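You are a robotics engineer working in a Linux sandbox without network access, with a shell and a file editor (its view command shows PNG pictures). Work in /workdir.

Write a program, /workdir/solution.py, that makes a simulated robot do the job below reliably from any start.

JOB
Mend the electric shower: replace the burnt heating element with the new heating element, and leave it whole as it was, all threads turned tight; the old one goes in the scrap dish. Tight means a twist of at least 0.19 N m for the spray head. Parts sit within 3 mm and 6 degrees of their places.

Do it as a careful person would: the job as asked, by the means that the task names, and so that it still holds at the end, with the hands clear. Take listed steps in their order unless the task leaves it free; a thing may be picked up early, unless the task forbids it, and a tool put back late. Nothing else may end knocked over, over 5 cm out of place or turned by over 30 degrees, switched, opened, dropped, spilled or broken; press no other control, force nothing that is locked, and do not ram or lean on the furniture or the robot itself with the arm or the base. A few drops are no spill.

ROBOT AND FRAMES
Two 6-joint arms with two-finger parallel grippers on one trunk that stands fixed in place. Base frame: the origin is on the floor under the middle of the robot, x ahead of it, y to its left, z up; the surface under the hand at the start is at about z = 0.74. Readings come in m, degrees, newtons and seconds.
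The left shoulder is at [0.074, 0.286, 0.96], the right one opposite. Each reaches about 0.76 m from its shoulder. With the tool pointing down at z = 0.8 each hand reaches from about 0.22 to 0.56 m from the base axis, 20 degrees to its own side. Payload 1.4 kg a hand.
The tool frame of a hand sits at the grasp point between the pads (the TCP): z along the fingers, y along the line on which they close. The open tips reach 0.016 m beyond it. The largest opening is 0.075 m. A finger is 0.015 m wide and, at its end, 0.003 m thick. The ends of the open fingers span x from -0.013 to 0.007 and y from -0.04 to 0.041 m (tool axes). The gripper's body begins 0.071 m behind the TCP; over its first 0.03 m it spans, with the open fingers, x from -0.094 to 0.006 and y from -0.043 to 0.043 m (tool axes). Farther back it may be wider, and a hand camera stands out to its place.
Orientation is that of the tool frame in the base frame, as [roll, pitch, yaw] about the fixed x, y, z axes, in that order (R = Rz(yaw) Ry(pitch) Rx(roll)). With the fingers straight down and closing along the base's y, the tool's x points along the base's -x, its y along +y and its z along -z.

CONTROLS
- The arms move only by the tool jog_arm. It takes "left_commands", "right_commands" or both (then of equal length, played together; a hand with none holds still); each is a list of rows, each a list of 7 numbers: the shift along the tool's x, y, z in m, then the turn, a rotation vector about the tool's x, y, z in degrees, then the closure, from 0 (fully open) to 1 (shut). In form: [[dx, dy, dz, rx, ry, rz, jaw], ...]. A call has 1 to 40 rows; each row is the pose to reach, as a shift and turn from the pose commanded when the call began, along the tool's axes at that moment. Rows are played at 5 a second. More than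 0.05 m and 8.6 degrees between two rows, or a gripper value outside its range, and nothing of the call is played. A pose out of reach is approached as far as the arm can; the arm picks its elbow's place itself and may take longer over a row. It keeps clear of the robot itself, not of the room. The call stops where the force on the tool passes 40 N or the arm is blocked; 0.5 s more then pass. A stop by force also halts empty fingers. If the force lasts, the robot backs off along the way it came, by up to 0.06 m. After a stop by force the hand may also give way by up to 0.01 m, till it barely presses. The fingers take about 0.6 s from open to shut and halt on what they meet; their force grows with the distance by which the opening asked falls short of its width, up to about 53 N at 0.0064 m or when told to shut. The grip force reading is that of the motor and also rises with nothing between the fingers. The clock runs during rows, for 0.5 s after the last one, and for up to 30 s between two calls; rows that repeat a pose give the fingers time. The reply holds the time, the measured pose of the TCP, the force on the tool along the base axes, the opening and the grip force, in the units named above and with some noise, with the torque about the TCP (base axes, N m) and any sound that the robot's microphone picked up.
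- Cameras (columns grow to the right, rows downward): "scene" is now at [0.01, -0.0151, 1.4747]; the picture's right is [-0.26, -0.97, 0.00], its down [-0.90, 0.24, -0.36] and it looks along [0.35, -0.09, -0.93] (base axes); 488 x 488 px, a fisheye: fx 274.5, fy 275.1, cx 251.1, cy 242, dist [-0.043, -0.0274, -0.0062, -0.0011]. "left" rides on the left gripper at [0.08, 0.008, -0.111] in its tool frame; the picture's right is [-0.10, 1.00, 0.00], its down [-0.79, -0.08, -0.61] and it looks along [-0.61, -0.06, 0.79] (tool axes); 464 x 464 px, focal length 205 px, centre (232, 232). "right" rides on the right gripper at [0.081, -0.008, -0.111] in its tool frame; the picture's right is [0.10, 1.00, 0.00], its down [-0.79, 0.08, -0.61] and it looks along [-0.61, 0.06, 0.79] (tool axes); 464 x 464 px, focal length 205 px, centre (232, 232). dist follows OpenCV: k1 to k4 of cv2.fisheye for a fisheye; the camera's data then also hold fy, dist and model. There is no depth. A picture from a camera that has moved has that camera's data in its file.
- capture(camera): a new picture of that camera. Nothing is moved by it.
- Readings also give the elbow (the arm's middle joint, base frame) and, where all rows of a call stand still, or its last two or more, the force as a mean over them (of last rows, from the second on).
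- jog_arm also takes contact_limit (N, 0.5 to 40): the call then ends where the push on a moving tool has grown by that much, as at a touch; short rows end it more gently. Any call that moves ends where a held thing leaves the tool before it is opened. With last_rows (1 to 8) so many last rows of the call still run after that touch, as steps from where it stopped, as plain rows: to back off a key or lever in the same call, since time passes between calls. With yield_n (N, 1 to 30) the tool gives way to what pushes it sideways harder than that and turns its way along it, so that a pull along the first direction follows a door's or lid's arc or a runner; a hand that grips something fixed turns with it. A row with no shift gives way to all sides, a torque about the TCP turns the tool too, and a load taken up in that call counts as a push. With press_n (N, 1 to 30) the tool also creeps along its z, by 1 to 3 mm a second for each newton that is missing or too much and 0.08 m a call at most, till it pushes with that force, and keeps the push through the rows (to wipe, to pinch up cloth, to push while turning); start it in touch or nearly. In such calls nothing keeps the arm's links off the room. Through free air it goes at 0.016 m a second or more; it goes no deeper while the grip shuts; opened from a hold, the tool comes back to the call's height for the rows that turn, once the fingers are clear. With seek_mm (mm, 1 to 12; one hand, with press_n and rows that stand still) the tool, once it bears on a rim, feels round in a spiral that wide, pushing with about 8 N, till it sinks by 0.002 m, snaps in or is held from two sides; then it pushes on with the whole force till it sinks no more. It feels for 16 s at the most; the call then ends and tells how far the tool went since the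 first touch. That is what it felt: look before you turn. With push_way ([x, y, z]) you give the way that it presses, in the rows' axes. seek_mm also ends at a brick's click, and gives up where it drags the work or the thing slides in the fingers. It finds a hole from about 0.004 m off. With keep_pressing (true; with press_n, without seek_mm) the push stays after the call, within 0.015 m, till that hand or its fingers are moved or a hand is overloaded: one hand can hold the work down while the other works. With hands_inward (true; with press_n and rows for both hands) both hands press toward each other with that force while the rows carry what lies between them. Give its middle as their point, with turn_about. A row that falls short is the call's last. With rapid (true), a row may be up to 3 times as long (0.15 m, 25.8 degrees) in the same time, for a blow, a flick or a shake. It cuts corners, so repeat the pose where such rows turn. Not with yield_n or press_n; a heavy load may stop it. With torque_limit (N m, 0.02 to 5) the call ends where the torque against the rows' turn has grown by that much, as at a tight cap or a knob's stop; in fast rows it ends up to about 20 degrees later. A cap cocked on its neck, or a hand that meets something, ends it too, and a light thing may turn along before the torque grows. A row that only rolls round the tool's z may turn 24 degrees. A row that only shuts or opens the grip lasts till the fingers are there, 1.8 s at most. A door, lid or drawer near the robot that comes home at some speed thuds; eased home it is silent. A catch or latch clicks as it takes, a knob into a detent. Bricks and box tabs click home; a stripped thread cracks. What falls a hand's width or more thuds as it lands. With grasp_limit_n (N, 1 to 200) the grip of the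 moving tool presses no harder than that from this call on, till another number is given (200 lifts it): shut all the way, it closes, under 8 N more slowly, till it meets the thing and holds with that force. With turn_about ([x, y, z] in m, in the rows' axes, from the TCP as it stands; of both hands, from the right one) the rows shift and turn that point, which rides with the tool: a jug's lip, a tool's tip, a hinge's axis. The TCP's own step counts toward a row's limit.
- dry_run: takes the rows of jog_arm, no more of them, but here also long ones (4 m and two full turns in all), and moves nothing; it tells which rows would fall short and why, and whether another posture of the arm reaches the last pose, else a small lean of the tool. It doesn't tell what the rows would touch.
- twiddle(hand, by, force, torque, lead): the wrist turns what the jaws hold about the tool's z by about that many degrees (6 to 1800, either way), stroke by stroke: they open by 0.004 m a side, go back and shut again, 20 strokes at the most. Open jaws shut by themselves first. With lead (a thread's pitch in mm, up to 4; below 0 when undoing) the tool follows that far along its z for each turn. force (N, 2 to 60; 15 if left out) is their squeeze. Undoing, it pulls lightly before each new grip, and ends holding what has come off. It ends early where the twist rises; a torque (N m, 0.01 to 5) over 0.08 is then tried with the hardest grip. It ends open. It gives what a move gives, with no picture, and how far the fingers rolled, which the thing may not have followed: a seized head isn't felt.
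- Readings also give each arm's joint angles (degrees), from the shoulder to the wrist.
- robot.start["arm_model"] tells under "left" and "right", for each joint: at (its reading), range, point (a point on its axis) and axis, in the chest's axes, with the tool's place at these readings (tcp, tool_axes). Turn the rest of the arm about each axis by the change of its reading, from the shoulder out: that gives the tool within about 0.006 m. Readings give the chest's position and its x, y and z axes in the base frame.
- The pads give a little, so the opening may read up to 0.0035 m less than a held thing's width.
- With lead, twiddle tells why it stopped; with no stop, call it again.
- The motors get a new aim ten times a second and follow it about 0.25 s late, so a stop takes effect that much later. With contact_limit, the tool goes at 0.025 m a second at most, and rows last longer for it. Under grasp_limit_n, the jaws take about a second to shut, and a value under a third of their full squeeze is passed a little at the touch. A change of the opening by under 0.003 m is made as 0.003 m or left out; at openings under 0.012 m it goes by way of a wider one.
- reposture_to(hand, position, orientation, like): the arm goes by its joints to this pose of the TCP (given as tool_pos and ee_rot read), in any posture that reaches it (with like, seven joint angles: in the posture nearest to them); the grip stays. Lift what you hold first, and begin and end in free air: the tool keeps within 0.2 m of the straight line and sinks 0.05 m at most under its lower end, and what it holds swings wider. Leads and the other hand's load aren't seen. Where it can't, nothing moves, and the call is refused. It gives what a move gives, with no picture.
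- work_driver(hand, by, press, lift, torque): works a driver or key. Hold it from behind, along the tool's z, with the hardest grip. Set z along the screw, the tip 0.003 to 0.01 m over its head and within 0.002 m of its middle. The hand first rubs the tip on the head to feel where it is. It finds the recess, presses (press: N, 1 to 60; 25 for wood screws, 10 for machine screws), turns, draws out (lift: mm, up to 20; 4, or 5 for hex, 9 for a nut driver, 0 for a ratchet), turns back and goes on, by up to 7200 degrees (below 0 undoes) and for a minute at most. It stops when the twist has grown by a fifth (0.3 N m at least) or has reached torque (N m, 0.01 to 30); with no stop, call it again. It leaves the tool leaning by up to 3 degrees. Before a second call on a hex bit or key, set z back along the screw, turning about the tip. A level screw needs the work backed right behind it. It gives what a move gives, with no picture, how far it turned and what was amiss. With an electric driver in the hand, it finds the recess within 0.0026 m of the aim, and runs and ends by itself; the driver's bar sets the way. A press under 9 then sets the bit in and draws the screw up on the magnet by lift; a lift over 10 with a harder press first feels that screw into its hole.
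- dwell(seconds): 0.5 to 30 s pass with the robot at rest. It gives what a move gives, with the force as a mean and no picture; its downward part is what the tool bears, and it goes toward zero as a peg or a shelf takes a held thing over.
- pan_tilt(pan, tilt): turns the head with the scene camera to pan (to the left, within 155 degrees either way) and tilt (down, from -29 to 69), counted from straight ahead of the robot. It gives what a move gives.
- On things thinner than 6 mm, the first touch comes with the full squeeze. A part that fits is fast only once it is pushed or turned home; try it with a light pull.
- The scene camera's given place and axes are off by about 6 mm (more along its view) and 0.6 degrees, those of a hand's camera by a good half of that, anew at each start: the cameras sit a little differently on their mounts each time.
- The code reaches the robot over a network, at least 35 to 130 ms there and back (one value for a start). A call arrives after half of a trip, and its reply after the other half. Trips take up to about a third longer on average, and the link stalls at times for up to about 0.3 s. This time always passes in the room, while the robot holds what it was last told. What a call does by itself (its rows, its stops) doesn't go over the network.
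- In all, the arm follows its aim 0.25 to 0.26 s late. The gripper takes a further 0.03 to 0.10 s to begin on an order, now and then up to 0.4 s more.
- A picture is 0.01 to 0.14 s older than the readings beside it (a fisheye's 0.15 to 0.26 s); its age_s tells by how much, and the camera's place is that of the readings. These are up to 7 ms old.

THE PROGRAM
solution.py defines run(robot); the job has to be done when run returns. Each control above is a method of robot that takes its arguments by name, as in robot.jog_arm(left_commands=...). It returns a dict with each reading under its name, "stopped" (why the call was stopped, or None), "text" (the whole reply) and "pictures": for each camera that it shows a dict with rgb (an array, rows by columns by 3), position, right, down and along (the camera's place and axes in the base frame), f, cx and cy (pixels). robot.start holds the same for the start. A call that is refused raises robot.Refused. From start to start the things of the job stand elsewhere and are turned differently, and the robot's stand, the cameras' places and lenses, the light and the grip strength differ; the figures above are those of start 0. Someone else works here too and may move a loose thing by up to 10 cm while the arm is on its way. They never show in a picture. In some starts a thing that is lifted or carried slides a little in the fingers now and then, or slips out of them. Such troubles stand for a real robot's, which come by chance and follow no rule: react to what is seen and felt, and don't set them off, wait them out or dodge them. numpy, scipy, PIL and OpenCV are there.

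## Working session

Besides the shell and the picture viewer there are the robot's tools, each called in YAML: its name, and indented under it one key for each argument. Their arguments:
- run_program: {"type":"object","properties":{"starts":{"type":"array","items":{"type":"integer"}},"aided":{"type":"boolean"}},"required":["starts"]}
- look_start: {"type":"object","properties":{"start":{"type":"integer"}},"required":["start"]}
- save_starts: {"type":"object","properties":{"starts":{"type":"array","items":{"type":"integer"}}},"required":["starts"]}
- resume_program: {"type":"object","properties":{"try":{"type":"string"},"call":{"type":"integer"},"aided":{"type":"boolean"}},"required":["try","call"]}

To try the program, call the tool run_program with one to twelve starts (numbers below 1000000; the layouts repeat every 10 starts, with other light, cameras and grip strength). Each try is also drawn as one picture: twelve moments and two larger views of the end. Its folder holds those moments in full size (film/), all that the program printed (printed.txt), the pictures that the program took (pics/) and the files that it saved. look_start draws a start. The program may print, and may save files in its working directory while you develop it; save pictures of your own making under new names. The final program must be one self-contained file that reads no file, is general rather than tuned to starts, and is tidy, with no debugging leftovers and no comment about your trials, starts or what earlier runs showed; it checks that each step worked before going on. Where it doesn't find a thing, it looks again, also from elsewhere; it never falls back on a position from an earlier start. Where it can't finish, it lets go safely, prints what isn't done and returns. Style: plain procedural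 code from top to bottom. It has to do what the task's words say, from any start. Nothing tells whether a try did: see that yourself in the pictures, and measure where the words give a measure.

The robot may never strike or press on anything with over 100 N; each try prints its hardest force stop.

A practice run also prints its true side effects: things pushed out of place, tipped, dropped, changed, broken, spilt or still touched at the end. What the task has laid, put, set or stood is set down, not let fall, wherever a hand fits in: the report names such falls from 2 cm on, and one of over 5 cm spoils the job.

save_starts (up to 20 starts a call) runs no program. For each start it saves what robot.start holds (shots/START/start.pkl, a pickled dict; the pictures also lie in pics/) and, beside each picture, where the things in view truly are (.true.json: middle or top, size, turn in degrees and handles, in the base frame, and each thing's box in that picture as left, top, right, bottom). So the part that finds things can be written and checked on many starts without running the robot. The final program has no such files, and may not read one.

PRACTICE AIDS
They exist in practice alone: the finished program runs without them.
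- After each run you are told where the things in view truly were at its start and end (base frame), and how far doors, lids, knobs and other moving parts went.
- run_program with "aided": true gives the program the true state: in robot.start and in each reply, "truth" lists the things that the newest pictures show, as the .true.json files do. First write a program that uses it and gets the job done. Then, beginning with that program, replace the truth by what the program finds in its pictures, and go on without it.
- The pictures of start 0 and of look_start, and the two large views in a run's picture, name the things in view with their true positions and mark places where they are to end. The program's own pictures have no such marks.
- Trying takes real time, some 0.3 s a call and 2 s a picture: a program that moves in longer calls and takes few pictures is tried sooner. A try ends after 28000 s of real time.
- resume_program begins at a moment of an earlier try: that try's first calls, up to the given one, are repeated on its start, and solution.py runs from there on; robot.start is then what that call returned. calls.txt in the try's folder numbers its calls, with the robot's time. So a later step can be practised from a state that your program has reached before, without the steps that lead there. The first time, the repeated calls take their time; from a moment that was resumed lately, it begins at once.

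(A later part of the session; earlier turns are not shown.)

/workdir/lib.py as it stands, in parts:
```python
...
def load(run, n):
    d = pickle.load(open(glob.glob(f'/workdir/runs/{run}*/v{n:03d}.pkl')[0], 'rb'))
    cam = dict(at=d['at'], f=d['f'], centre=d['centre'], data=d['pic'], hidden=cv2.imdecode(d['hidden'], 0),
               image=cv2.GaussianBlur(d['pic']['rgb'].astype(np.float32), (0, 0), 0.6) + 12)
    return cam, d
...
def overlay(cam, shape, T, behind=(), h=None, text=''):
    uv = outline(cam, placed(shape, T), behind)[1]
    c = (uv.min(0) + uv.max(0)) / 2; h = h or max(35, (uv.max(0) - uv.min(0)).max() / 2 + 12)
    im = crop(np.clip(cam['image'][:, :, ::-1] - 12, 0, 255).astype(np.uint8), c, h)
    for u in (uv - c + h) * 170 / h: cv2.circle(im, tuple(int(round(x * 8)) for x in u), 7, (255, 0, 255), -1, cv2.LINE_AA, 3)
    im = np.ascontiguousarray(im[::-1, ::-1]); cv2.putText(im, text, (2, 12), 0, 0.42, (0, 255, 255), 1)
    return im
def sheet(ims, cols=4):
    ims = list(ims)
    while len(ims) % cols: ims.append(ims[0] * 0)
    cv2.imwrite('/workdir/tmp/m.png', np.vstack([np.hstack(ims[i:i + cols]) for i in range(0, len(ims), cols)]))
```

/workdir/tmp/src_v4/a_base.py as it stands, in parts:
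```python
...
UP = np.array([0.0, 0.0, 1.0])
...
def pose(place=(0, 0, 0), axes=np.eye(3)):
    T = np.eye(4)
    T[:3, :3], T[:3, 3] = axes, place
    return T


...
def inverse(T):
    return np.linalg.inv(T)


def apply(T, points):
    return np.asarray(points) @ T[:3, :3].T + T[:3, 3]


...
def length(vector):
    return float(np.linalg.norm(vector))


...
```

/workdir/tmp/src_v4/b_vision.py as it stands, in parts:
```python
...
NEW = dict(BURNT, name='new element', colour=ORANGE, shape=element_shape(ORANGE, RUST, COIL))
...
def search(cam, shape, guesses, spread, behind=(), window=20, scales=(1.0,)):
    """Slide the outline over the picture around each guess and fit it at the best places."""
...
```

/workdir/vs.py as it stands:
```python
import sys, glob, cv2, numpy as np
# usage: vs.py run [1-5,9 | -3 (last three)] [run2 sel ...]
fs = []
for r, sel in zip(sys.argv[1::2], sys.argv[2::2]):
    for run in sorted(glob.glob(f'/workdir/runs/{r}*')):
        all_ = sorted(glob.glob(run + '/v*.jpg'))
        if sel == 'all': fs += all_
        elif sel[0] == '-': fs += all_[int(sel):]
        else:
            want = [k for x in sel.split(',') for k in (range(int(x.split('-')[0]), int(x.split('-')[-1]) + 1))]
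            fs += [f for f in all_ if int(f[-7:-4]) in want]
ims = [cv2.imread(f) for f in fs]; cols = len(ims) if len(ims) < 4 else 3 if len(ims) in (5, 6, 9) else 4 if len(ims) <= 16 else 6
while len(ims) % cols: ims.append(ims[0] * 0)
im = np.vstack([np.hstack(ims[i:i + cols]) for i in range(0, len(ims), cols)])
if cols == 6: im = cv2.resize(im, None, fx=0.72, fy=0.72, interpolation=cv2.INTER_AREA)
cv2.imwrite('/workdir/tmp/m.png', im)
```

```bash
cd /workdir && grep -l "left the tool" runs/*/log.txt; grep -h -B2 -A1 "left the tool" runs/*/log.txt | cut -c1-260 | head -40; ls runs/037_start9 | grep -v "^v" | tr '\n' ' '
```

```text
runs/031_start1/log.txt
runs/032_start0/log.txt
runs/032_start3/log.txt
runs/032_start4/log.txt
runs/032_start7/log.txt
runs/037_start9/log.txt
  #386 t551 put_back/carry_shower r n1 p[380.1 -30.  862.2] lag[ 0.3 -0.9  0.9][0.2 0.3 0.4] F[0.5, 0.8, 0.1] T[-0.03, 0.07, -0.01] w0.0749 
  #387 t553 carry_shower/grip/jaws r n1 p[379.9 -30.  860.6] lag[ 0.1 -0.9 -0.7][0.2 0.3 0.4] F[0.4, -1.0, 1.6] T[0.1, 0.07, 0.05] w0.0571 
  #388 t555 put_back/carry_shower r n13 p[411.1 -57.3 888.2] lag[-84.3  84.8   1.6][ 0.2 -0.8 24.3] F[1.1, 0.5, 0.5] T[-0.01, 0.01, 0.0] w0.0 stopped in row 5 (right hand): the held thing left the tool; the commanded pose is now the measured one
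TROUBLE put the shower back a move was stopped: stopped in row 5 (right hand): the held thing left the tool; the commanded pose is now the measured one
  #389 t556 get_clear r n1 p[411.1 -57.4 888. ] lag[-0.  -0.1 -0.2][-0.1 -0.1 -0. ] F[-0.7, 0.0, -1.3] T[0.02, 0.0, -0.02] w0.0 
--
  #87 t154 take_off_head/unscrew_head/stroke r n15 p[387.2 -43.1 870.1] lag[-0.4 -1.7 -2. ][-0.2  0.1 -0.2] F[1.9, 1.8, -0.6] T[-0.03, 0.04, -0.02] w0.0555 
  #88 t156 take_off_head/unscrew_head r n6 p[387.6 -43.  887.6] lag[ 0.4 -1.5 -6.9][-0.2  0.2 -0.2] F[-0.8, -1.0, -1.5] T[0.02, 0.01, 0.04] w0.0555 
  #89 t160 park/set_down/carry r n19 p[ 277.2 -255.4  877.2] lag[-0.6  0.7 48.5][ 0.  -0.1  0.2] F[-1.0, 0.4, 0.1] T[0.04, 0.0, -0.01] w0.0 heard: thud stopped in row 17 (right hand): the held thing left the tool; the commanded pose is now the measured one
TROUBLE take off the spray head a move was stopped: stopped in row 17 (right hand): the held thing left the tool; the commanded pose is now the measured one
  #90 t161 get_clear r n1 p[ 277.1 -255.3  877.2] lag[-0.1  0.1 -0. ][0.  0.  0.1] F[0.0, -0.7, 0.5] T[-0.01, 0.0, -0.01] w0.0 
--
  #179 t249 pull_out l n2 p[337.1  55.9 747.5] lag[ 94.4 -74.   56.3][-16.4 -20.2  -1.1] F[2.7, -1.7, 13.4] T[0.05, 0.07, -0.03] w0.0266 
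  #179 t249 pull_out r n2 p[383.6 -26.  859.8] lag[-29.5 -15.3 -53.3][-6.8  8.4  0.8] F[-2.0, 0.5, -4.3] T[0.11, -0.15, -0.01] w0.011 
  #180 t250 pull_out l n14 p[343.6  49.  754. ] lag[  0.9   1.2 -14.6][ 0.8 -0.   1.4] F[-1.4, 0.7, 2.2] T[-0.08, -0.14, 0.03] w0.0262 stopped in row 1 (right hand): the held thing left the tool; the commanded pose is now the measured one
  #180 t250 pull_out r n14 p[409.9 -14.  905.6] lag[31.7 27.6 33.5][  8.8 -10.    0.1] F[0.5, 0.0, -0.3] T[0.0, 0.0, 0.0] w0.0 stopped in row 1 (right hand): the held thing left the tool; the commanded pose is now the measured one
TROUBLE pull out the burnt element a move was stopped: stopped in row 1 (right hand): the held thing left the tool; the commanded pose is now the measured one
  #181 t251 get_clear r n1 p[410.  -14.  905.8] lag[0.1 0.  0.2][0.1 0.  0. ] F[0.2, -0.1, -0.2] T[-0.02, 0.01, -0.01] w0.0 
--
  #222 t286 pull_out r n2 p[380.2 -39.9 844. ] lag[-32.7 -18.9 -64.3][-8.   8.6  0.8] F[-2.8, 3.4, -18.3] T[-0.78, -0.31, -0.1] w0.0258 
  dry left hand would fall short: row 1 (row 1: the arm would meet the robot's body; short by 0.006 m and 1.0 degrees; no clear posture reaches the last pose from here; it does with the tool turned by [-10.
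  #224 t288 pull_out r n2 p[406.3 -21.  906.9] lag[ -8.7  -1.8 -10. ][-0.8  2.4  0.1] F[0.0, -0.3, 0.5] T[0.03, 0.03, 0.03] w0.0 stopped in row 2 (right hand): the held thing left the tool; the commanded pose is now the measured one
TROUBLE pull out the burnt element a move was stopped: stopped in row 2 (right hand): the held thing left the tool; the commanded pose is now the measured one
  #225 t288 get_clear r n1 p[406.6 -21.2 907. ] lag[ 0.3 -0.2  0.1][0. 0. 0.] F[0.1, -0.8, -0.3] T[-0.02, 0.03, -0.04] w0.0 
--
  #173 t245 pull_out r n2 p[390.  -27.8 843.6] lag[-27.3 -22.5 -64.6][-8.7  7.8  0.3] F[0.8, 3.0, -18.1] T[-0.72, -0.2, -0.03] w0.0248 
  dry every row is in reach
  #175 t246 pull_out l n2 p[344.6  50.6 772. ] lag[ 89.2 -71.1  67. ][-17.2 -19.7  -2.5] F[0.0, -0.6, -0.4] T[0.1, 0.0, -0.06] w0.0264 stopped in row 2 (right hand): the held thing left the tool; the commanded pose is now the measured one
  #175 t246 pull_out r n2 p[414.4  -1.3 919.6] lag[-5.   2.   2.3][0.5 0.6 0.4] F[0.6, 0.9, -0.4] T[0.0, -0.01, 0.0] w0.0 stopped in row 2 (right hand): the held thing left the tool; the commanded pose is now the measured one
TROUBLE pull out the burnt element a move was stopped: stopped in row 2 (right hand): the held thing left the tool; the commanded pose is now the measured one
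  #176 t247 get_clear r n1 p[414.5  -1.4 919.4] lag[ 0.1 -0.1 -0.2][0. 0. 0.] F[-0.2, -0.3, 0.4] T[-0.03, 0.03, 0.0] w0.0 
--
  #213 t278 pull_out r n2 p[391.2 -15.9 850.7] lag[-30.4 -15.2 -60.4][-6.6  8.5  0.6] F[2.3, 6.7, -16.8] T[-0.46, -0.05, -0.04] w0.0255 
  dry every row is in reach
  #215 t280 pull_out l n2 p[345.   51.9 772.7] lag[ 86.1 -68.2  66.1][-16.5 -19.2  -2.2] F[1.0, 0.4, 0.3] T[0.12, 0.01, 0.0] w0.0264 stopped in row 2 (right hand): the held thing left the tool; the commanded pose is now the measured one
  #215 t280 pull_out r n2 p[423.3   2.8 923.3] lag[-0.4  1.5  2.8][ 0.3 -0.1  0. ] F[-0.1, 1.2, -0.2] T[0.03, 0.02, 0.02] w0.0 stopped in row 2 (right hand): the held thing left the tool; the commanded pose is now the measured one
TROUBLE pull out the burnt element a move was stopped: stopped in row 2 (right hand): the held thing left the tool; the commanded pose is now the measured one
  #216 t281 get_clear r n1 p[423.4   2.7 923.2] lag[ 0.1 -0.1 -0.1][0. 0. 0.] F[-0.6, 0.0, 0.3] T[0.01, -0.03, 0.0] w0.0 
--
  #255 t313 pull_out r n2 p[390.6 -11.2 853.8] lag[-33.3 -15.3 -67.8][-7.7  9.2  0.6] F[-1.7, 4.4, -18.8] T[-0.47, -0.12, -0.06] w0.026 
calls.txt film film.png log.txt pics printed.txt solution.py state_0.pkl state_1.pkl state_10.pkl state_11.pkl state_11r2.pkl state_12.pkl state_13.pkl state_14.pkl state_15.pkl state_2.pkl state_3.pkl state_4.pkl state_4r2.pkl state_5.pkl state_6.pkl state_7.pkl state_8.pkl state_9.pkl state_end.pkl 
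```

```bash
cd /workdir && grep -B3 "left the tool" runs/037_start9/log.txt | cut -c1-230; grep -E "^==" runs/037_start9/log.txt | cut -c1-420 | sed -n '5,7p;13,15p'; cat runs/037_start9/printed.txt
```

```text
  #90 t153 take_off_head/unscrew_head r n6 p[405.3 -15.8 893.3] lag[ 0.6  0.3 -6.5][ 0.   0.4 -0.3] F[-0.8, 0.1, -1.2] T[0.02, -0.04, 0.01] w0.0557 
  #91 t158 park/set_down/carry r n20 p[ 346.3 -261.2  832.6] lag[1.1 1.7 1.5][-0.1  0.1  0.1] F[0.3, 0.3, -0.5] T[-0.01, 0.02, -0.01] w0.0555 
v15 park/set_down/see_held share 0.76 [ 321.8 -267.5  752.6] yaw96.7 tilt[-0.1 -0.1]
  #93 t160 put_aside/park/set_down r n4 p[ 344.8 -262.7  829.6] lag[-0.3  1.  13.8][-0.1 -0.   0.1] F[-0.2, 0.2, -0.1] T[0.0, 0.03, 0.03] w0.0 stopped in row 4 (right hand): the held thing left the tool; the commanded pose is now 
TROUBLE take off the spray head a move was stopped: stopped in row 4 (right hand): the held thing left the tool; the commanded pose is now the measured one
--
  #286 t393 close_on/grip/jaws r n1 p[ 314.2 -430.9  771. ] lag[0.3 0.  1.1][-0.1 -0.2 -0.2] F[0.0, 0.4, 1.5] T[-0.03, 0.04, -0.02] w0.0206 
  #287 t394 fetch/pick_up/lift r n3 p[ 311.3 -429.4  803.4] lag[-1.8  1.2 -2.1][ 0.2  0.5 -0.1] F[0.5, -0.2, -1.2] T[-0.01, -0.02, -0.04] w0.0206 
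v63 fetch/pick_up/see_held share 0.69 [ 287.1 -420.7  767.3] yaw62.6 tilt[0.6 0.3]
  #289 t396 fit_part/set_in/carry r n24 p[ 316.4 -412.7  869.9] lag[ -77.3 -401.1   -4.5][ -2.9   0.4 -43.5] F[0.9, -0.7, -1.2] T[0.01, -0.04, 0.03] w0.0 stopped in row 5 (right hand): the held thing left the tool; the commanded p
TROUBLE fit the baffle plate a move was stopped: stopped in row 5 (right hand): the held thing left the tool; the commanded pose is now the measured one
== 4 call 36 t=48.0 electric  [0.4, -0.016, 0.77] y-68.0 t0 [0.74, 0.8] | new heati [0.473, -0.317, 0.771] y-67.0 t0 [0.747, 0.796] | spray hea [0.406, -0.032, 0.822] y-68.0 t0 [0.786, 0.858] | scrap dis [0.505, 0.179, 0.752] y-69.0 t0 [0.74, 0.765] | card hold [0.473, -0.317, 0.747] y-67.0 t0 [0.74, 0.754]
== 4r2 call 101 t=169.0 electric  [0.402, -0.016, 0.77] y-68.0 t0 [0.74, 0.8] | baffle pl [0.408, -0.032, 0.828] y-67.0 t0 [0.815, 0.84] | new heati [0.473, -0.317, 0.771] y-67.0 t0 [0.747, 0.796] | heating c [0.408, -0.032, 0.793] y-68.0 t0 [0.765, 0.821] | spray hea [0.346, -0.263, 0.776] y-7.0 t0 [0.74, 0.812] | card hold [0.473, -0.317, 0.747] y-67.0 t0 [0.74, 0.754] | scrap dis [0.505, 0.179, 0.752] y-69.0 t0 [0
== 5 call 124 t=191.2 electric  [0.402, -0.016, 0.77] y-68.0 t0 [0.74, 0.8] | baffle pl [0.408, -0.032, 0.828] y-67.0 t0 [0.815, 0.84] | new heati [0.473, -0.317, 0.771] y-67.0 t0 [0.747, 0.796] | heating c [0.408, -0.032, 0.793] y-68.0 t0 [0.765, 0.821] | spray hea [0.346, -0.266, 0.776] y-7.0 t0 [0.74, 0.812] | card hold [0.473, -0.317, 0.747] y-67.0 t0 [0.74, 0.754] | scrap dis [0.505, 0.179, 0.752] y-69.0 t0 [0.7
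== 11 call 277 t=383.7 electric  [0.395, -0.012, 0.77] y-72.0 t0 [0.74, 0.8] | baffle pl [0.321, -0.419, 0.752] y-116.0 t0 [0.74, 0.765] | new heati [0.401, -0.029, 0.791] y-71.0 t0 [0.766, 0.815] | heating c [0.401, -0.029, 0.793] y-71.0 t0 [0.765, 0.821] | spray hea [0.346, -0.266, 0.776] y-7.0 t0 [0.74, 0.812] | burnt hea [0.517, 0.19, 0.757] y-47.0 t90 [0.739, 0.774] | scrap dis [0.505, 0.179, 0.752] y-69.0 t0 [0
== 11r2 call 297 t=403.2 electric  [0.395, -0.012, 0.77] y-72.0 t0 [0.74, 0.8] | baffle pl [0.315, -0.416, 0.752] y-112.0 t0 [0.74, 0.765] | new heati [0.401, -0.029, 0.791] y-71.0 t0 [0.766, 0.815] | heating c [0.401, -0.029, 0.793] y-71.0 t0 [0.765, 0.821] | spray hea [0.346, -0.266, 0.776] y-7.0 t0 [0.74, 0.812] | burnt hea [0.517, 0.19, 0.757] y-47.0 t90 [0.739, 0.774] | card hold [0.47, -0.318, 0.747] y-67.0 t0 
== 12 call 328 t=437.3 electric  [0.395, -0.012, 0.77] y-72.0 t0 [0.74, 0.8] | baffle pl [0.399, -0.029, 0.828] y-4.0 t0 [0.815, 0.84] | new heati [0.4, -0.029, 0.791] y-72.0 t0 [0.766, 0.815] | heating c [0.4, -0.029, 0.793] y-71.0 t0 [0.765, 0.821] | spray hea [0.346, -0.266, 0.776] y-7.0 t0 [0.74, 0.812] | burnt hea [0.517, 0.19, 0.757] y-47.0 t90 [0.739, 0.774] | scrap dis [0.505, 0.179, 0.752] y-69.0 t0 [0.74, 0
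Trouble in the step "take off the spray head": a move was stopped: stopped in row 4 (right hand): the held thing left the tool; the commanded pose is now the measured one
Trouble in the step "fit the baffle plate": a move was stopped: stopped in row 5 (right hand): the held thing left the tool; the commanded pose is now the measured one
The shower is mended.
```

```bash
cd /workdir && cat > tmp/mv.py <<'E'
import sys,glob,re,numpy as np
# list things whose true place changed between checkpoints
for run in sorted(glob.glob('/workdir/runs/'+sys.argv[1]+'*')):
    prev={};out=[]
    for l in open(run+'/log.txt'):
        if not l.startswith('=='): continue
        step=l.split()[1]
        for m in re.finditer(r'(?:^|\| |\d )([a-z][a-z ]{2,8}) \[([-\d., ]+)\] y(-?[\d.]+) t([\d.]+)',l):
            n=m.group(1).strip();c=np.array(eval('['+m.group(2)+']'))
            if n in prev and np.linalg.norm(c[:2]-prev[n][:2])>0.02: out.append(f"{step}:{n}({np.linalg.norm(c[:2]-prev[n][:2])*100:.0f})")
            prev[n]=c
    print(run[-11:],' '.join(out))
E
python3 tmp/mv.py 037
```

```text
/037_start0 3:electric(18) 3:spray hea(18) 5:spray hea(24) 6:baffle pl(39) 7:heating c(17) 9:burnt hea(24) 10:new heati(31) 11:heating c(16) 12:baffle pl(39) 13:spray hea(23) 15:electric(18) 15:spray hea(18)
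/037_start1 3:electric(15) 3:spray hea(15) 5:spray hea(24) 6:baffle pl(16) 7:heating c(36) 9:burnt hea(25) 10:new heati(28) 11:heating c(36) 12:baffle pl(16) 13:spray hea(23) 15:electric(15) 15:spray hea(15)
/037_start2 3:electric(17) 3:spray hea(18) 5:spray hea(24) 6:baffle pl(39) 7:heating c(17) 9:burnt hea(20) 9r2:new heati(36) end:new heati(14)
/037_start3 3:electric(13) 3:spray hea(12) 5:spray hea(24) 6:baffle pl(34) 7:heating c(38) 8r2:burnt hea(26) end:burnt hea(40)
/037_start4 3:electric(14) 3:spray hea(13) 5:spray hea(23) 6:baffle pl(39) 7:heating c(17) 9:burnt hea(25)
/037_start5 3:electric(13) 3:spray hea(13) 5:spray hea(24) 6:baffle pl(39) 7:heating c(17) 9:burnt hea(19) 10:new heati(33) 11:heating c(16) 12:baffle pl(39) 12r2:spray hea(23) end:spray hea(19)
/037_start6 3:electric(16) 3:spray hea(15) 5:spray hea(24) 6:baffle pl(27) 7:heating c(16) 9:burnt hea(36) 9r2:new heati(17) 10:new heati(7) 11:heating c(15) 12:baffle pl(28) 13:spray hea(24) 15:electric(15) 15:spray hea(15)
/037_start7 3:electric(14) 3:spray hea(14) 5:spray hea(24) 6:baffle pl(39) 7:heating c(17) 9:burnt hea(28) 10:new heati(25) 11:heating c(16) 12:baffle pl(39) 13:spray hea(24) 15:electric(15) 15:spray hea(14)
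/037_start8 3:electric(11) 3:spray hea(10) 5:spray hea(23) 6:baffle pl(39) 7:heating c(17) 9:burnt hea(26) 10:new heati(13) 11:heating c(16) 12:baffle pl(39) 13:spray hea(23) 15:electric(11) 15:spray hea(10)
/037_start9 3:electric(13) 3:spray hea(12) 4r2:spray hea(24) 6:baffle pl(40) 7:heating c(18) 9:burnt hea(25) 10:new heati(30) 11:heating c(17) 12:baffle pl(40) 13:spray hea(24) 15:electric(14) 15:spray hea(13)
```

```bash
cd /workdir && awk '/^== 9 /,/^== 10 /' runs/037_start6/log.txt | grep -E "^v|TROUBLE|^==|dry [^e]|held (bef|aft)" | cut -c1-170 | head -40; python3 - <<'E'
import pickle,numpy as np
s=pickle.load(open('/workdir/runs/037_start6/state_9.pkl','rb'))
print(np.degrees(s['arms']['left']['limits']).round())
E
for s in 0 1 5 6 7 8 9; do grep -E " pull_out r " runs/037_start$s/log.txt | grep -B1 pop | sed -E 's/.*p\[([^]]*)\].*F(\[[^]]*\]).*/\1 \2/' | tr '\n' '|'; echo; done
```

```text
== 9 call 190 t=281.4 electric  [0.374, -0.039, 0.77] y-77.0 t0 [0.74, 0.8] | baffle pl [0.45, -0.324, 0.752] y-93.0 t0 [0.74, 0.765] | new heati [0.549, -0.175, 0.752] y
v31 pick_up/locate/see_loose share 0.77 [ 569.4 -136.6  753.5] yaw-122.5 tilt[-30.  -48.8]
v32 pick_up/locate/see_loose share 0.77 [ 569.2 -136.8  753.8] yaw-122.3 tilt[-30.1 -48.7]
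v33 fetch/pick_up/see_loose share 0.80 [ 568.9 -136.4  752.4] yaw-122.0 tilt[-29.4 -49.2]
v34 fetch/pick_up/see_loose share 0.80 [ 569.  -136.2  752.3] yaw-122.5 tilt[-29.4 -49.2]
v35 fetch/pick_up/see_held share 0.83 [ 565.8 -138.4  779.2] yaw173.1 tilt[-29.6 -49.1]
v36 turn_round/set_down/see_held share 0.79 [489.1 -88.4 767.5] yaw154.1 tilt[ 36.2 -44.4]
  dry right hand would fall short: row 1, 2 (row 1: joint 4, 6 at its end (1 is at the shoulder); short by 0.014 m and 173.0 degrees; another posture of the arm reaches t
  dry right hand would fall short: row 1, 2 (row 1: joint 4, 6 at its end (1 is at the shoulder); short by 0.014 m and 174.0 degrees; another posture of the arm reaches t
  dry right hand would fall short: row 1, 2 (row 1: joint 6 at its end (1 is at the shoulder); short by 0.013 m and 174.0 degrees; another posture of the arm reaches the 
v37 fetch/pick_up/see_loose share 0.73 [495.3 -88.9 752.9] yaw170.3 tilt[ 36.5 -44.1]
v38 fetch/pick_up/see_loose share 0.74 [495.3 -88.9 753. ] yaw157.4 tilt[ 36.5 -44.1]
v39 fetch/pick_up/see_held share 0.79 [491.7 -89.3 779.4] yaw-144.1 tilt[ 36.6 -44.1]
v40 turn_round/set_down/see_held share 0.80 [491.9 -88.8 771.1] yaw-105.2 tilt[ 36.5 -44.2]
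  dry right hand would fall short: row 1, 2 (row 1: joint 6 at its end (1 is at the shoulder); short by 0.011 m and 168.0 degrees; another posture of the arm reaches the 
  dry right hand would fall short: row 1, 2 (row 1: joint 6 at its end (1 is at the shoulder); short by 0.01 m and 168.0 degrees; another posture of the arm reaches the l
v41 fetch/pick_up/see_loose share 0.77 [491.9 -94.2 751.2] yaw-89.8 tilt[ 36.  -44.6]
v42 fetch/pick_up/see_loose share 0.77 [491.9 -94.2 751.2] yaw-92.7 tilt[ 36.  -44.6]
v43 fetch/pick_up/see_held share 0.77 [489.7 -95.1 776. ] yaw-74.9 tilt[ 35.9 -44.6]
v44 fetch/hand_over/see_held share 0.80 [449.4 -13.6 848. ] yaw89.5 tilt[ 0.5 49.7]
v45 fetch/hand_over/see_offered share 0.57 [447.7 -39.9 840.9] yaw89.6 tilt[ 0.8 49.5]
   held before [-1.6 -4.7 11.7]
v46 fetch/hand_over/see_held share 0.58 [445.6 -52.6 841.3] yaw90.1 tilt[ 2.1 49.7]
   held after [-4.1 -0.4 16.8]
TROUBLE fit the new element the new element cannot be taken the right way round
== 9r2 call 260 t=356.2 electric  [0.374, -0.039, 0.77] y-77.0 t0 [0.74, 0.8] | baffle pl [0.45, -0.324, 0.752] y-93.0 t0 [0.74, 0.765] | new heati [0.447, -0.034, 0.888]
v47 fit_part/measure_pins/see_held share 0.64 [451.4  -4.2 913.1] yaw96.4 tilt[ 0.6 56.5]
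v48 fit_part/measure_pins/see_offered share 0.84 [448.2   6.7 917.5] yaw95.7 tilt[ 0.7 56.5]
v49 pins share 0.00 [448.2   6.7 917.5] yaw95.7 tilt[ 0.7 56.5]
v50 set_in/see_both/see_shower share 0.79 [379.3 -52.  741.2] yaw103.9 tilt[-0.1 -0.2]
v51 set_in/see_both/see_held share 0.57 [384.3 -50.2 789.3] yaw100.6 tilt[-0.6  1.9]
v52 set_in/see_both/see_shower share 0.77 [378.5 -51.1 740.4] yaw103.9 tilt[-0.1 -0.3]
v53 set_in/see_both/see_held share 0.62 [378.8 -52.  765.3] yaw103.8 tilt[ 0.2 -0.8]
v54 fit_part/leave_seated/see_shower share 0.75 [379.8 -48.8 742. ] yaw104.0 tilt[ 0.2 -0.7]
== 10 call 279 t=387.4 electric  [0.374, -0.039, 0.77] y-78.0 t0 [0.74, 0.8] | baffle pl [0.45, -0.324, 0.752] y-93.0 t0 [0.74, 0.765] | new heati [0.378, -0.056, 0.791] 
[[-148.  173.]
 [ -88.  118.]
 [   2.  175.]
 [ -88.   88.]
 [   2.  178.]
 [-118.  118.]]
389.9 -44.  809.4 [-2.2, 2.6, -8.2]|405.3 -48.4 839.  [-3.4, -2.4, -0.6]|
392.2 -32.9 814.5 [-2.2, 2.3, -10.4]|415.6 -39.3 858.5 [-0.4, 1.0, 0.1]|
384.4 -45.  811.1 [0.8, 7.6, -10.2]|400.7 -57.2 851.1 [0.2, 1.0, -1.0]|
381.8 -67.6 808.  [-0.9, 6.7, -14.8]|394.1 -68.2 837.6 [1.8, 2.4, -1.3]|
380.2 -46.  812.  [-1.9, 5.1, -15.3]|404.8 -49.3 861.5 [1.1, -0.9, 0.5]|
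386.8 -28.7 815.5 [-2.3, 4.7, -7.4]|404.4 -36.8 845.8 [0.2, -0.1, -1.2]|
402.7 -14.6 821.9 [0.2, 5.1, -9.1]|419.3 -14.5 847.8 [0.5, 0.6, -2.3]|
```

```bash
cd /workdir && cat lib.py; cat > tmp/t1.py <<'E'
from lib import *
ims=[]
for run,n in (('037_start6',45),('037_start1',None),('037_start8',None)):
    if n is None:
        import re
        n=int(re.search(r'^v(\d+) fetch/hand_over/see_offered',open(f'/workdir/runs/{run}/log.txt').read(),re.M).group(1))
    cam,d=load(run,n)
    _,d0=load(run,n-1)
    T=d0['T']
    for k in range(3):
        T2,sh=search(cam,NEW['shape'],[T],(8,8,8,1.5,1.5,1),window=16,scales=(0.85,1.0,1.15,1.3))
        print(run,k,round(sh,2),T2[:3,3]*1000)
        T=pose(T2[:3,3],T[:3,:3])
E
python3 - < tmp/t1.py
```

```text
import glob, pickle, sys
def say(*a): pass
def shot(*a): pass
exec(''.join(open(f).read() for f in sorted(glob.glob('/workdir/src/[a-z]_*.py'))))
np.set_printoptions(precision=1, suppress=True, linewidth=200)
def load(run, n):
    d = pickle.load(open(glob.glob(f'/workdir/runs/{run}*/v{n:03d}.pkl')[0], 'rb'))
    cam = dict(at=d['at'], f=d['f'], centre=d['centre'], data=d['pic'], hidden=cv2.imdecode(d['hidden'], 0),
               image=cv2.GaussianBlur(d['pic']['rgb'].astype(np.float32), (0, 0), 0.6) + 12)
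    return cam, d
def crop(img, c, h, size=340):
    sc = size / 2 / h
    return cv2.warpAffine(img, np.array([[sc, 0, -(c[0] - h) * sc], [0, sc, -(c[1] - h) * sc]]), (size, size), flags=cv2.INTER_CUBIC)
def overlay(cam, shape, T, behind=(), h=None, text=''):
    uv = outline(cam, placed(shape, T), behind)[1]
    c = (uv.min(0) + uv.max(0)) / 2; h = h or max(35, (uv.max(0) - uv.min(0)).max() / 2 + 12)
    im = crop(np.clip(cam['image'][:, :, ::-1] - 12, 0, 255).astype(np.uint8), c, h)
    for u in (uv - c + h) * 170 / h: cv2.circle(im, tuple(int(round(x * 8)) for x in u), 7, (255, 0, 255), -1, cv2.LINE_AA, 3)
    im = np.ascontiguousarray(im[::-1, ::-1]); cv2.putText(im, text, (2, 12), 0, 0.42, (0, 255, 255), 1)
    return im
def sheet(ims, cols=4):
    ims = list(ims)
    while len(ims) % cols: ims.append(ims[0] * 0)
    cv2.imwrite('/workdir/tmp/m.png', np.vstack([np.hstack(ims[i:i + cols]) for i in range(0, len(ims), cols)]))
037_start6 0 0.57 [447.7 -40.  840.9]
037_start6 1 0.57 [447.7 -39.4 841. ]
037_start6 2 0.57 [447.7 -39.3 841. ]
037_start1 0 0.66 [454.6 -13.6 846.2]
037_start1 1 0.66 [454.4 -13.8 846.2]
037_start1 2 0.66 [454.5 -13.8 846.3]
037_start8 0 0.62 [449.4 -21.3 856.3]
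037_start8 1 0.62 [449.4 -21.9 856.3]
037_start8 2 0.62 [449.4 -22.  856.3]
```

```bash
cd /workdir && cat > tmp/t1.py <<'E'
from lib import *
run='037_start6'
cam,d=load(run,45)
ims=[overlay(cam,NEW['shape'],d['T'],h=55,text='fit')]
eye=cam['at'][:3,3]
for s in (0.8,0.85,0.9,0.95,1.05):
    G=pose(eye+(d['T'][:3,3]-eye)*s,d['T'][:3,:3])
    T2,sh=search(cam,NEW['shape'],[G],(3,3,3,1.5,1.5,1),window=8)
    print(s,round(sh,2),T2[:3,3]*1000)
    ims.append(overlay(cam,NEW['shape'],T2,h=55,text=f'{s} {sh:.2f}'))
for n in (44,46):
    c,dd=load(run,n); ims.append(overlay(c,NEW['shape'],dd['T'],h=70,text=str(n)))
sheet(ims)
print([ (t['name'],t.get('centre')) for t in d['truth'] if 'new' in t['name']], d['tools']['left'][:3,3], d['tools']['right'][:3,3])
E
python3 - < tmp/t1.py;  awk '/^v44 /,/^v46 /' runs/037_start6/log.txt | cut -c1-200
```

```text
0.8 0.36 [450.3   6.  843.3]
0.85 0.49 [450.3 -10.3 842.4]
0.9 0.54 [448.7 -17.8 842.6]
0.95 0.53 [448.  -33.  841.1]
1.05 0.57 [447.1 -50.5 839.9]
[('new heating element', [0.45, -0.009, 0.861])] [0.5 0.1 0.9] [ 0.4 -0.   0.9]
v44 fetch/hand_over/see_held share 0.80 [449.4 -13.6 848. ] yaw89.5 tilt[ 0.5 49.7]
  #245 t343 fetch/hand_over/travel l n19 p[453.6  54.4 888.4] lag[1.6 0.4 0.9][ 0.3 -0.2  0.1] F[-1.6, 1.2, 1.0] T[-0.01, -0.04, 0.0] w0.049 
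v45 fetch/hand_over/see_offered share 0.57 [447.7 -39.9 840.9] yaw89.6 tilt[ 0.8 49.5]
  #247 t345 fetch/hand_over/settle l n3 p[449.7   9.3 879.2] lag[0.3 0.6 3.9][-0.2 -0.4 -0.1] F[-1.0, 0.8, 0.4] T[-0.01, -0.01, -0.01] w0.049 
  #248 t346 fetch/hand_over/settle l n2 p[448.8  10.  873.6] lag[-0.3  1.8  1.4][-0.2 -0.1 -0. ] F[0.4, 0.4, 1.3] T[-0.01, 0.06, -0.05] w0.049 
  #249 t347 fetch/hand_over/settle l n2 p[446.7   9.1 872. ] lag[-2.8  2.  -1.6][ 0.3  0.6 -0.1] F[-1.5, 0.9, 1.2] T[-0.1, -0.08, -0.03] w0.0491 
  #250 t348 fetch/hand_over/settle l n2 p[449.2   8.  875.1] lag[-2.5  1.2 -1.2][ 0.3  0.5 -0.1] F[-0.1, 1.6, 0.2] T[-0.08, -0.03, 0.0] w0.0491 
  #251 t348 fit_part/fetch/hand_over l n1 p[454.3  -4.5 872.5] lag[ 3.5 10.4  3.5][-0.5  0.5  0.2] F[-0.8, 6.1, 0.8] T[-0.33, -0.08, -0.09] w0.0492 
  #252 t349 close_on/grip/jaws l n1 p[453.3  -5.4 871.5] lag[2.5 9.5 2.5][-0.4  0.1  0.2] F[-2.0, 5.7, -0.2] T[-0.41, -0.24, -0.23] w0.0242 
  #253 t350 hand_over/let_go/jaws r n1 p[453.3 -42.6 858.7] lag[  3.8 -17.4  -4.2][-2.   0.8 -1.7] F[1.8, -4.6, -1.1] T[0.37, 0.18, 0.05] w0.0488 
  #254 t351 fit_part/fetch/hand_over r n2 p[448.5 -53.1 914.5] lag[-0.  -0.2 -1.9][-0.3  0.2 -0. ] F[2.8, 0.9, -0.6] T[-0.05, -0.01, -0.01] w0.049 
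   held before [-1.6 -4.7 11.7]
v46 fetch/hand_over/see_held share 0.58 [445.6 -52.6 841.3] yaw90.1 tilt[ 2.1 49.7]
```

View /workdir/tmp/m.png

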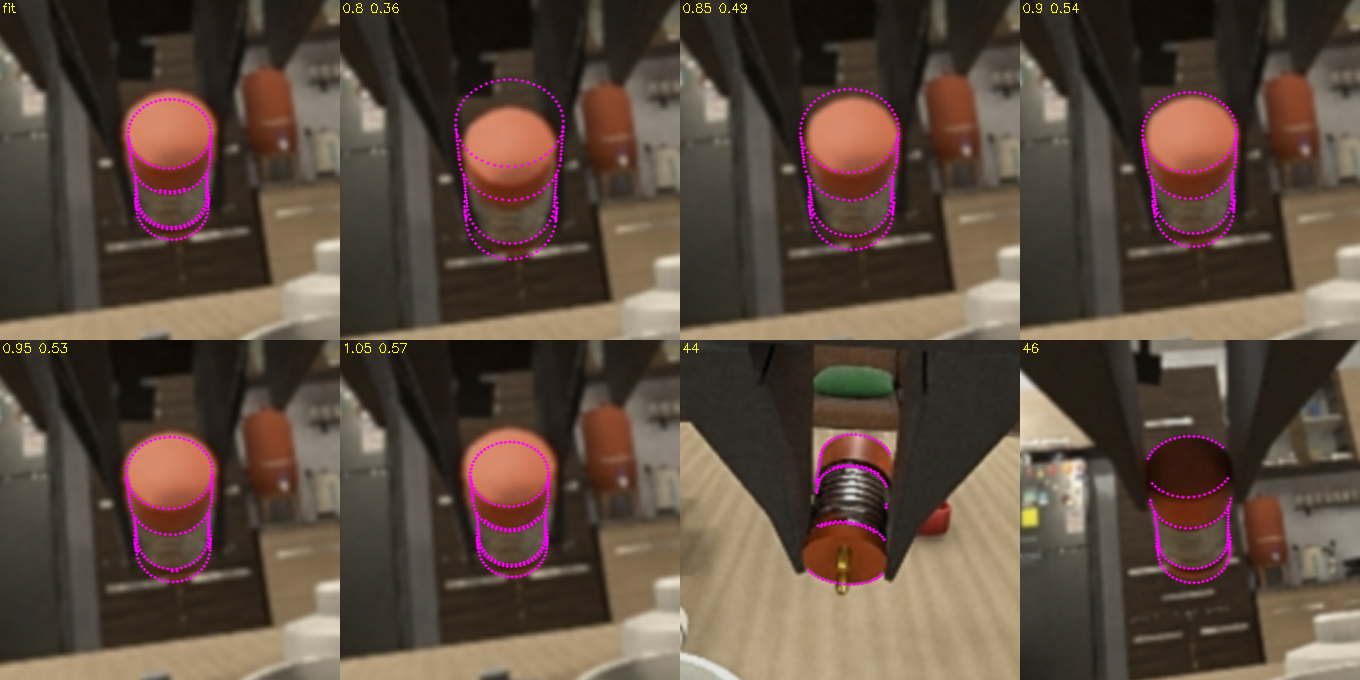

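```bash
cd /workdir && cat > tmp/t1.py <<'E'
from lib import *
import re
for run in ('037_start6','037_start1','037_start8'):
    log=open(f'/workdir/runs/{run}/log.txt').read()
    ns=[int(x) for x in re.findall(r'^v(\d+) \S*(?:hand_over|measure_pins|see_both)/see_held',log,re.M)][1:5]
    for n in ns:
        cam,d=load(run,n)
        h=min(d['tools'],key=lambda h:length(d['tools'][h][:3,3]-cam['at'][:3,3]))
        G=inverse(d['tools'][h])@d['T']@pose(UP*0.0425)
        print(run,n,h,G[:3,3]*1000, 'eye',apply(inverse(d['tools'][h]),cam['at'][:3,3])*1000)
E
python3 - < tmp/t1.py; python3 vs.py 037_start6 46,47,51,53
```

```text
037_start6 46 left [-4.1 -0.4 16.8] eye [  75.9    6.4 -106.4]
037_start6 47 left [-2.2  0.1 14.1] eye [  75.9    6.4 -106.4]
037_start6 51 left [-2.4 -0.1 13.9] eye [  75.9    6.4 -106.4]
037_start6 53 left [-2.8 -0.4 15.4] eye [  75.9    6.4 -106.4]
037_start1 33 left [-3.3  0.3  8.2] eye [  75.4    9.6 -105.8]
037_start1 34 left [-5.7  0.1 12.8] eye [  75.4    9.6 -105.8]
037_start1 38 left [-6.5 -0.3 13.9] eye [  75.4    9.6 -105.8]
037_start1 40 left [-7.9 -0.9 16.6] eye [  75.4    9.6 -105.8]
037_start8 37 left [-5.1 -0.2  7.4] eye [  80.9    9.  -109.7]
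037_start8 38 left [-4.9 -0.1  7.1] eye [  80.9    9.  -109.7]
037_start8 42 left [-5.5 -0.1  8.2] eye [  80.9    9.  -109.7]
037_start8 44 left [-4.8 -0.3  7. ] eye [  80.9    9.  -109.7]
```

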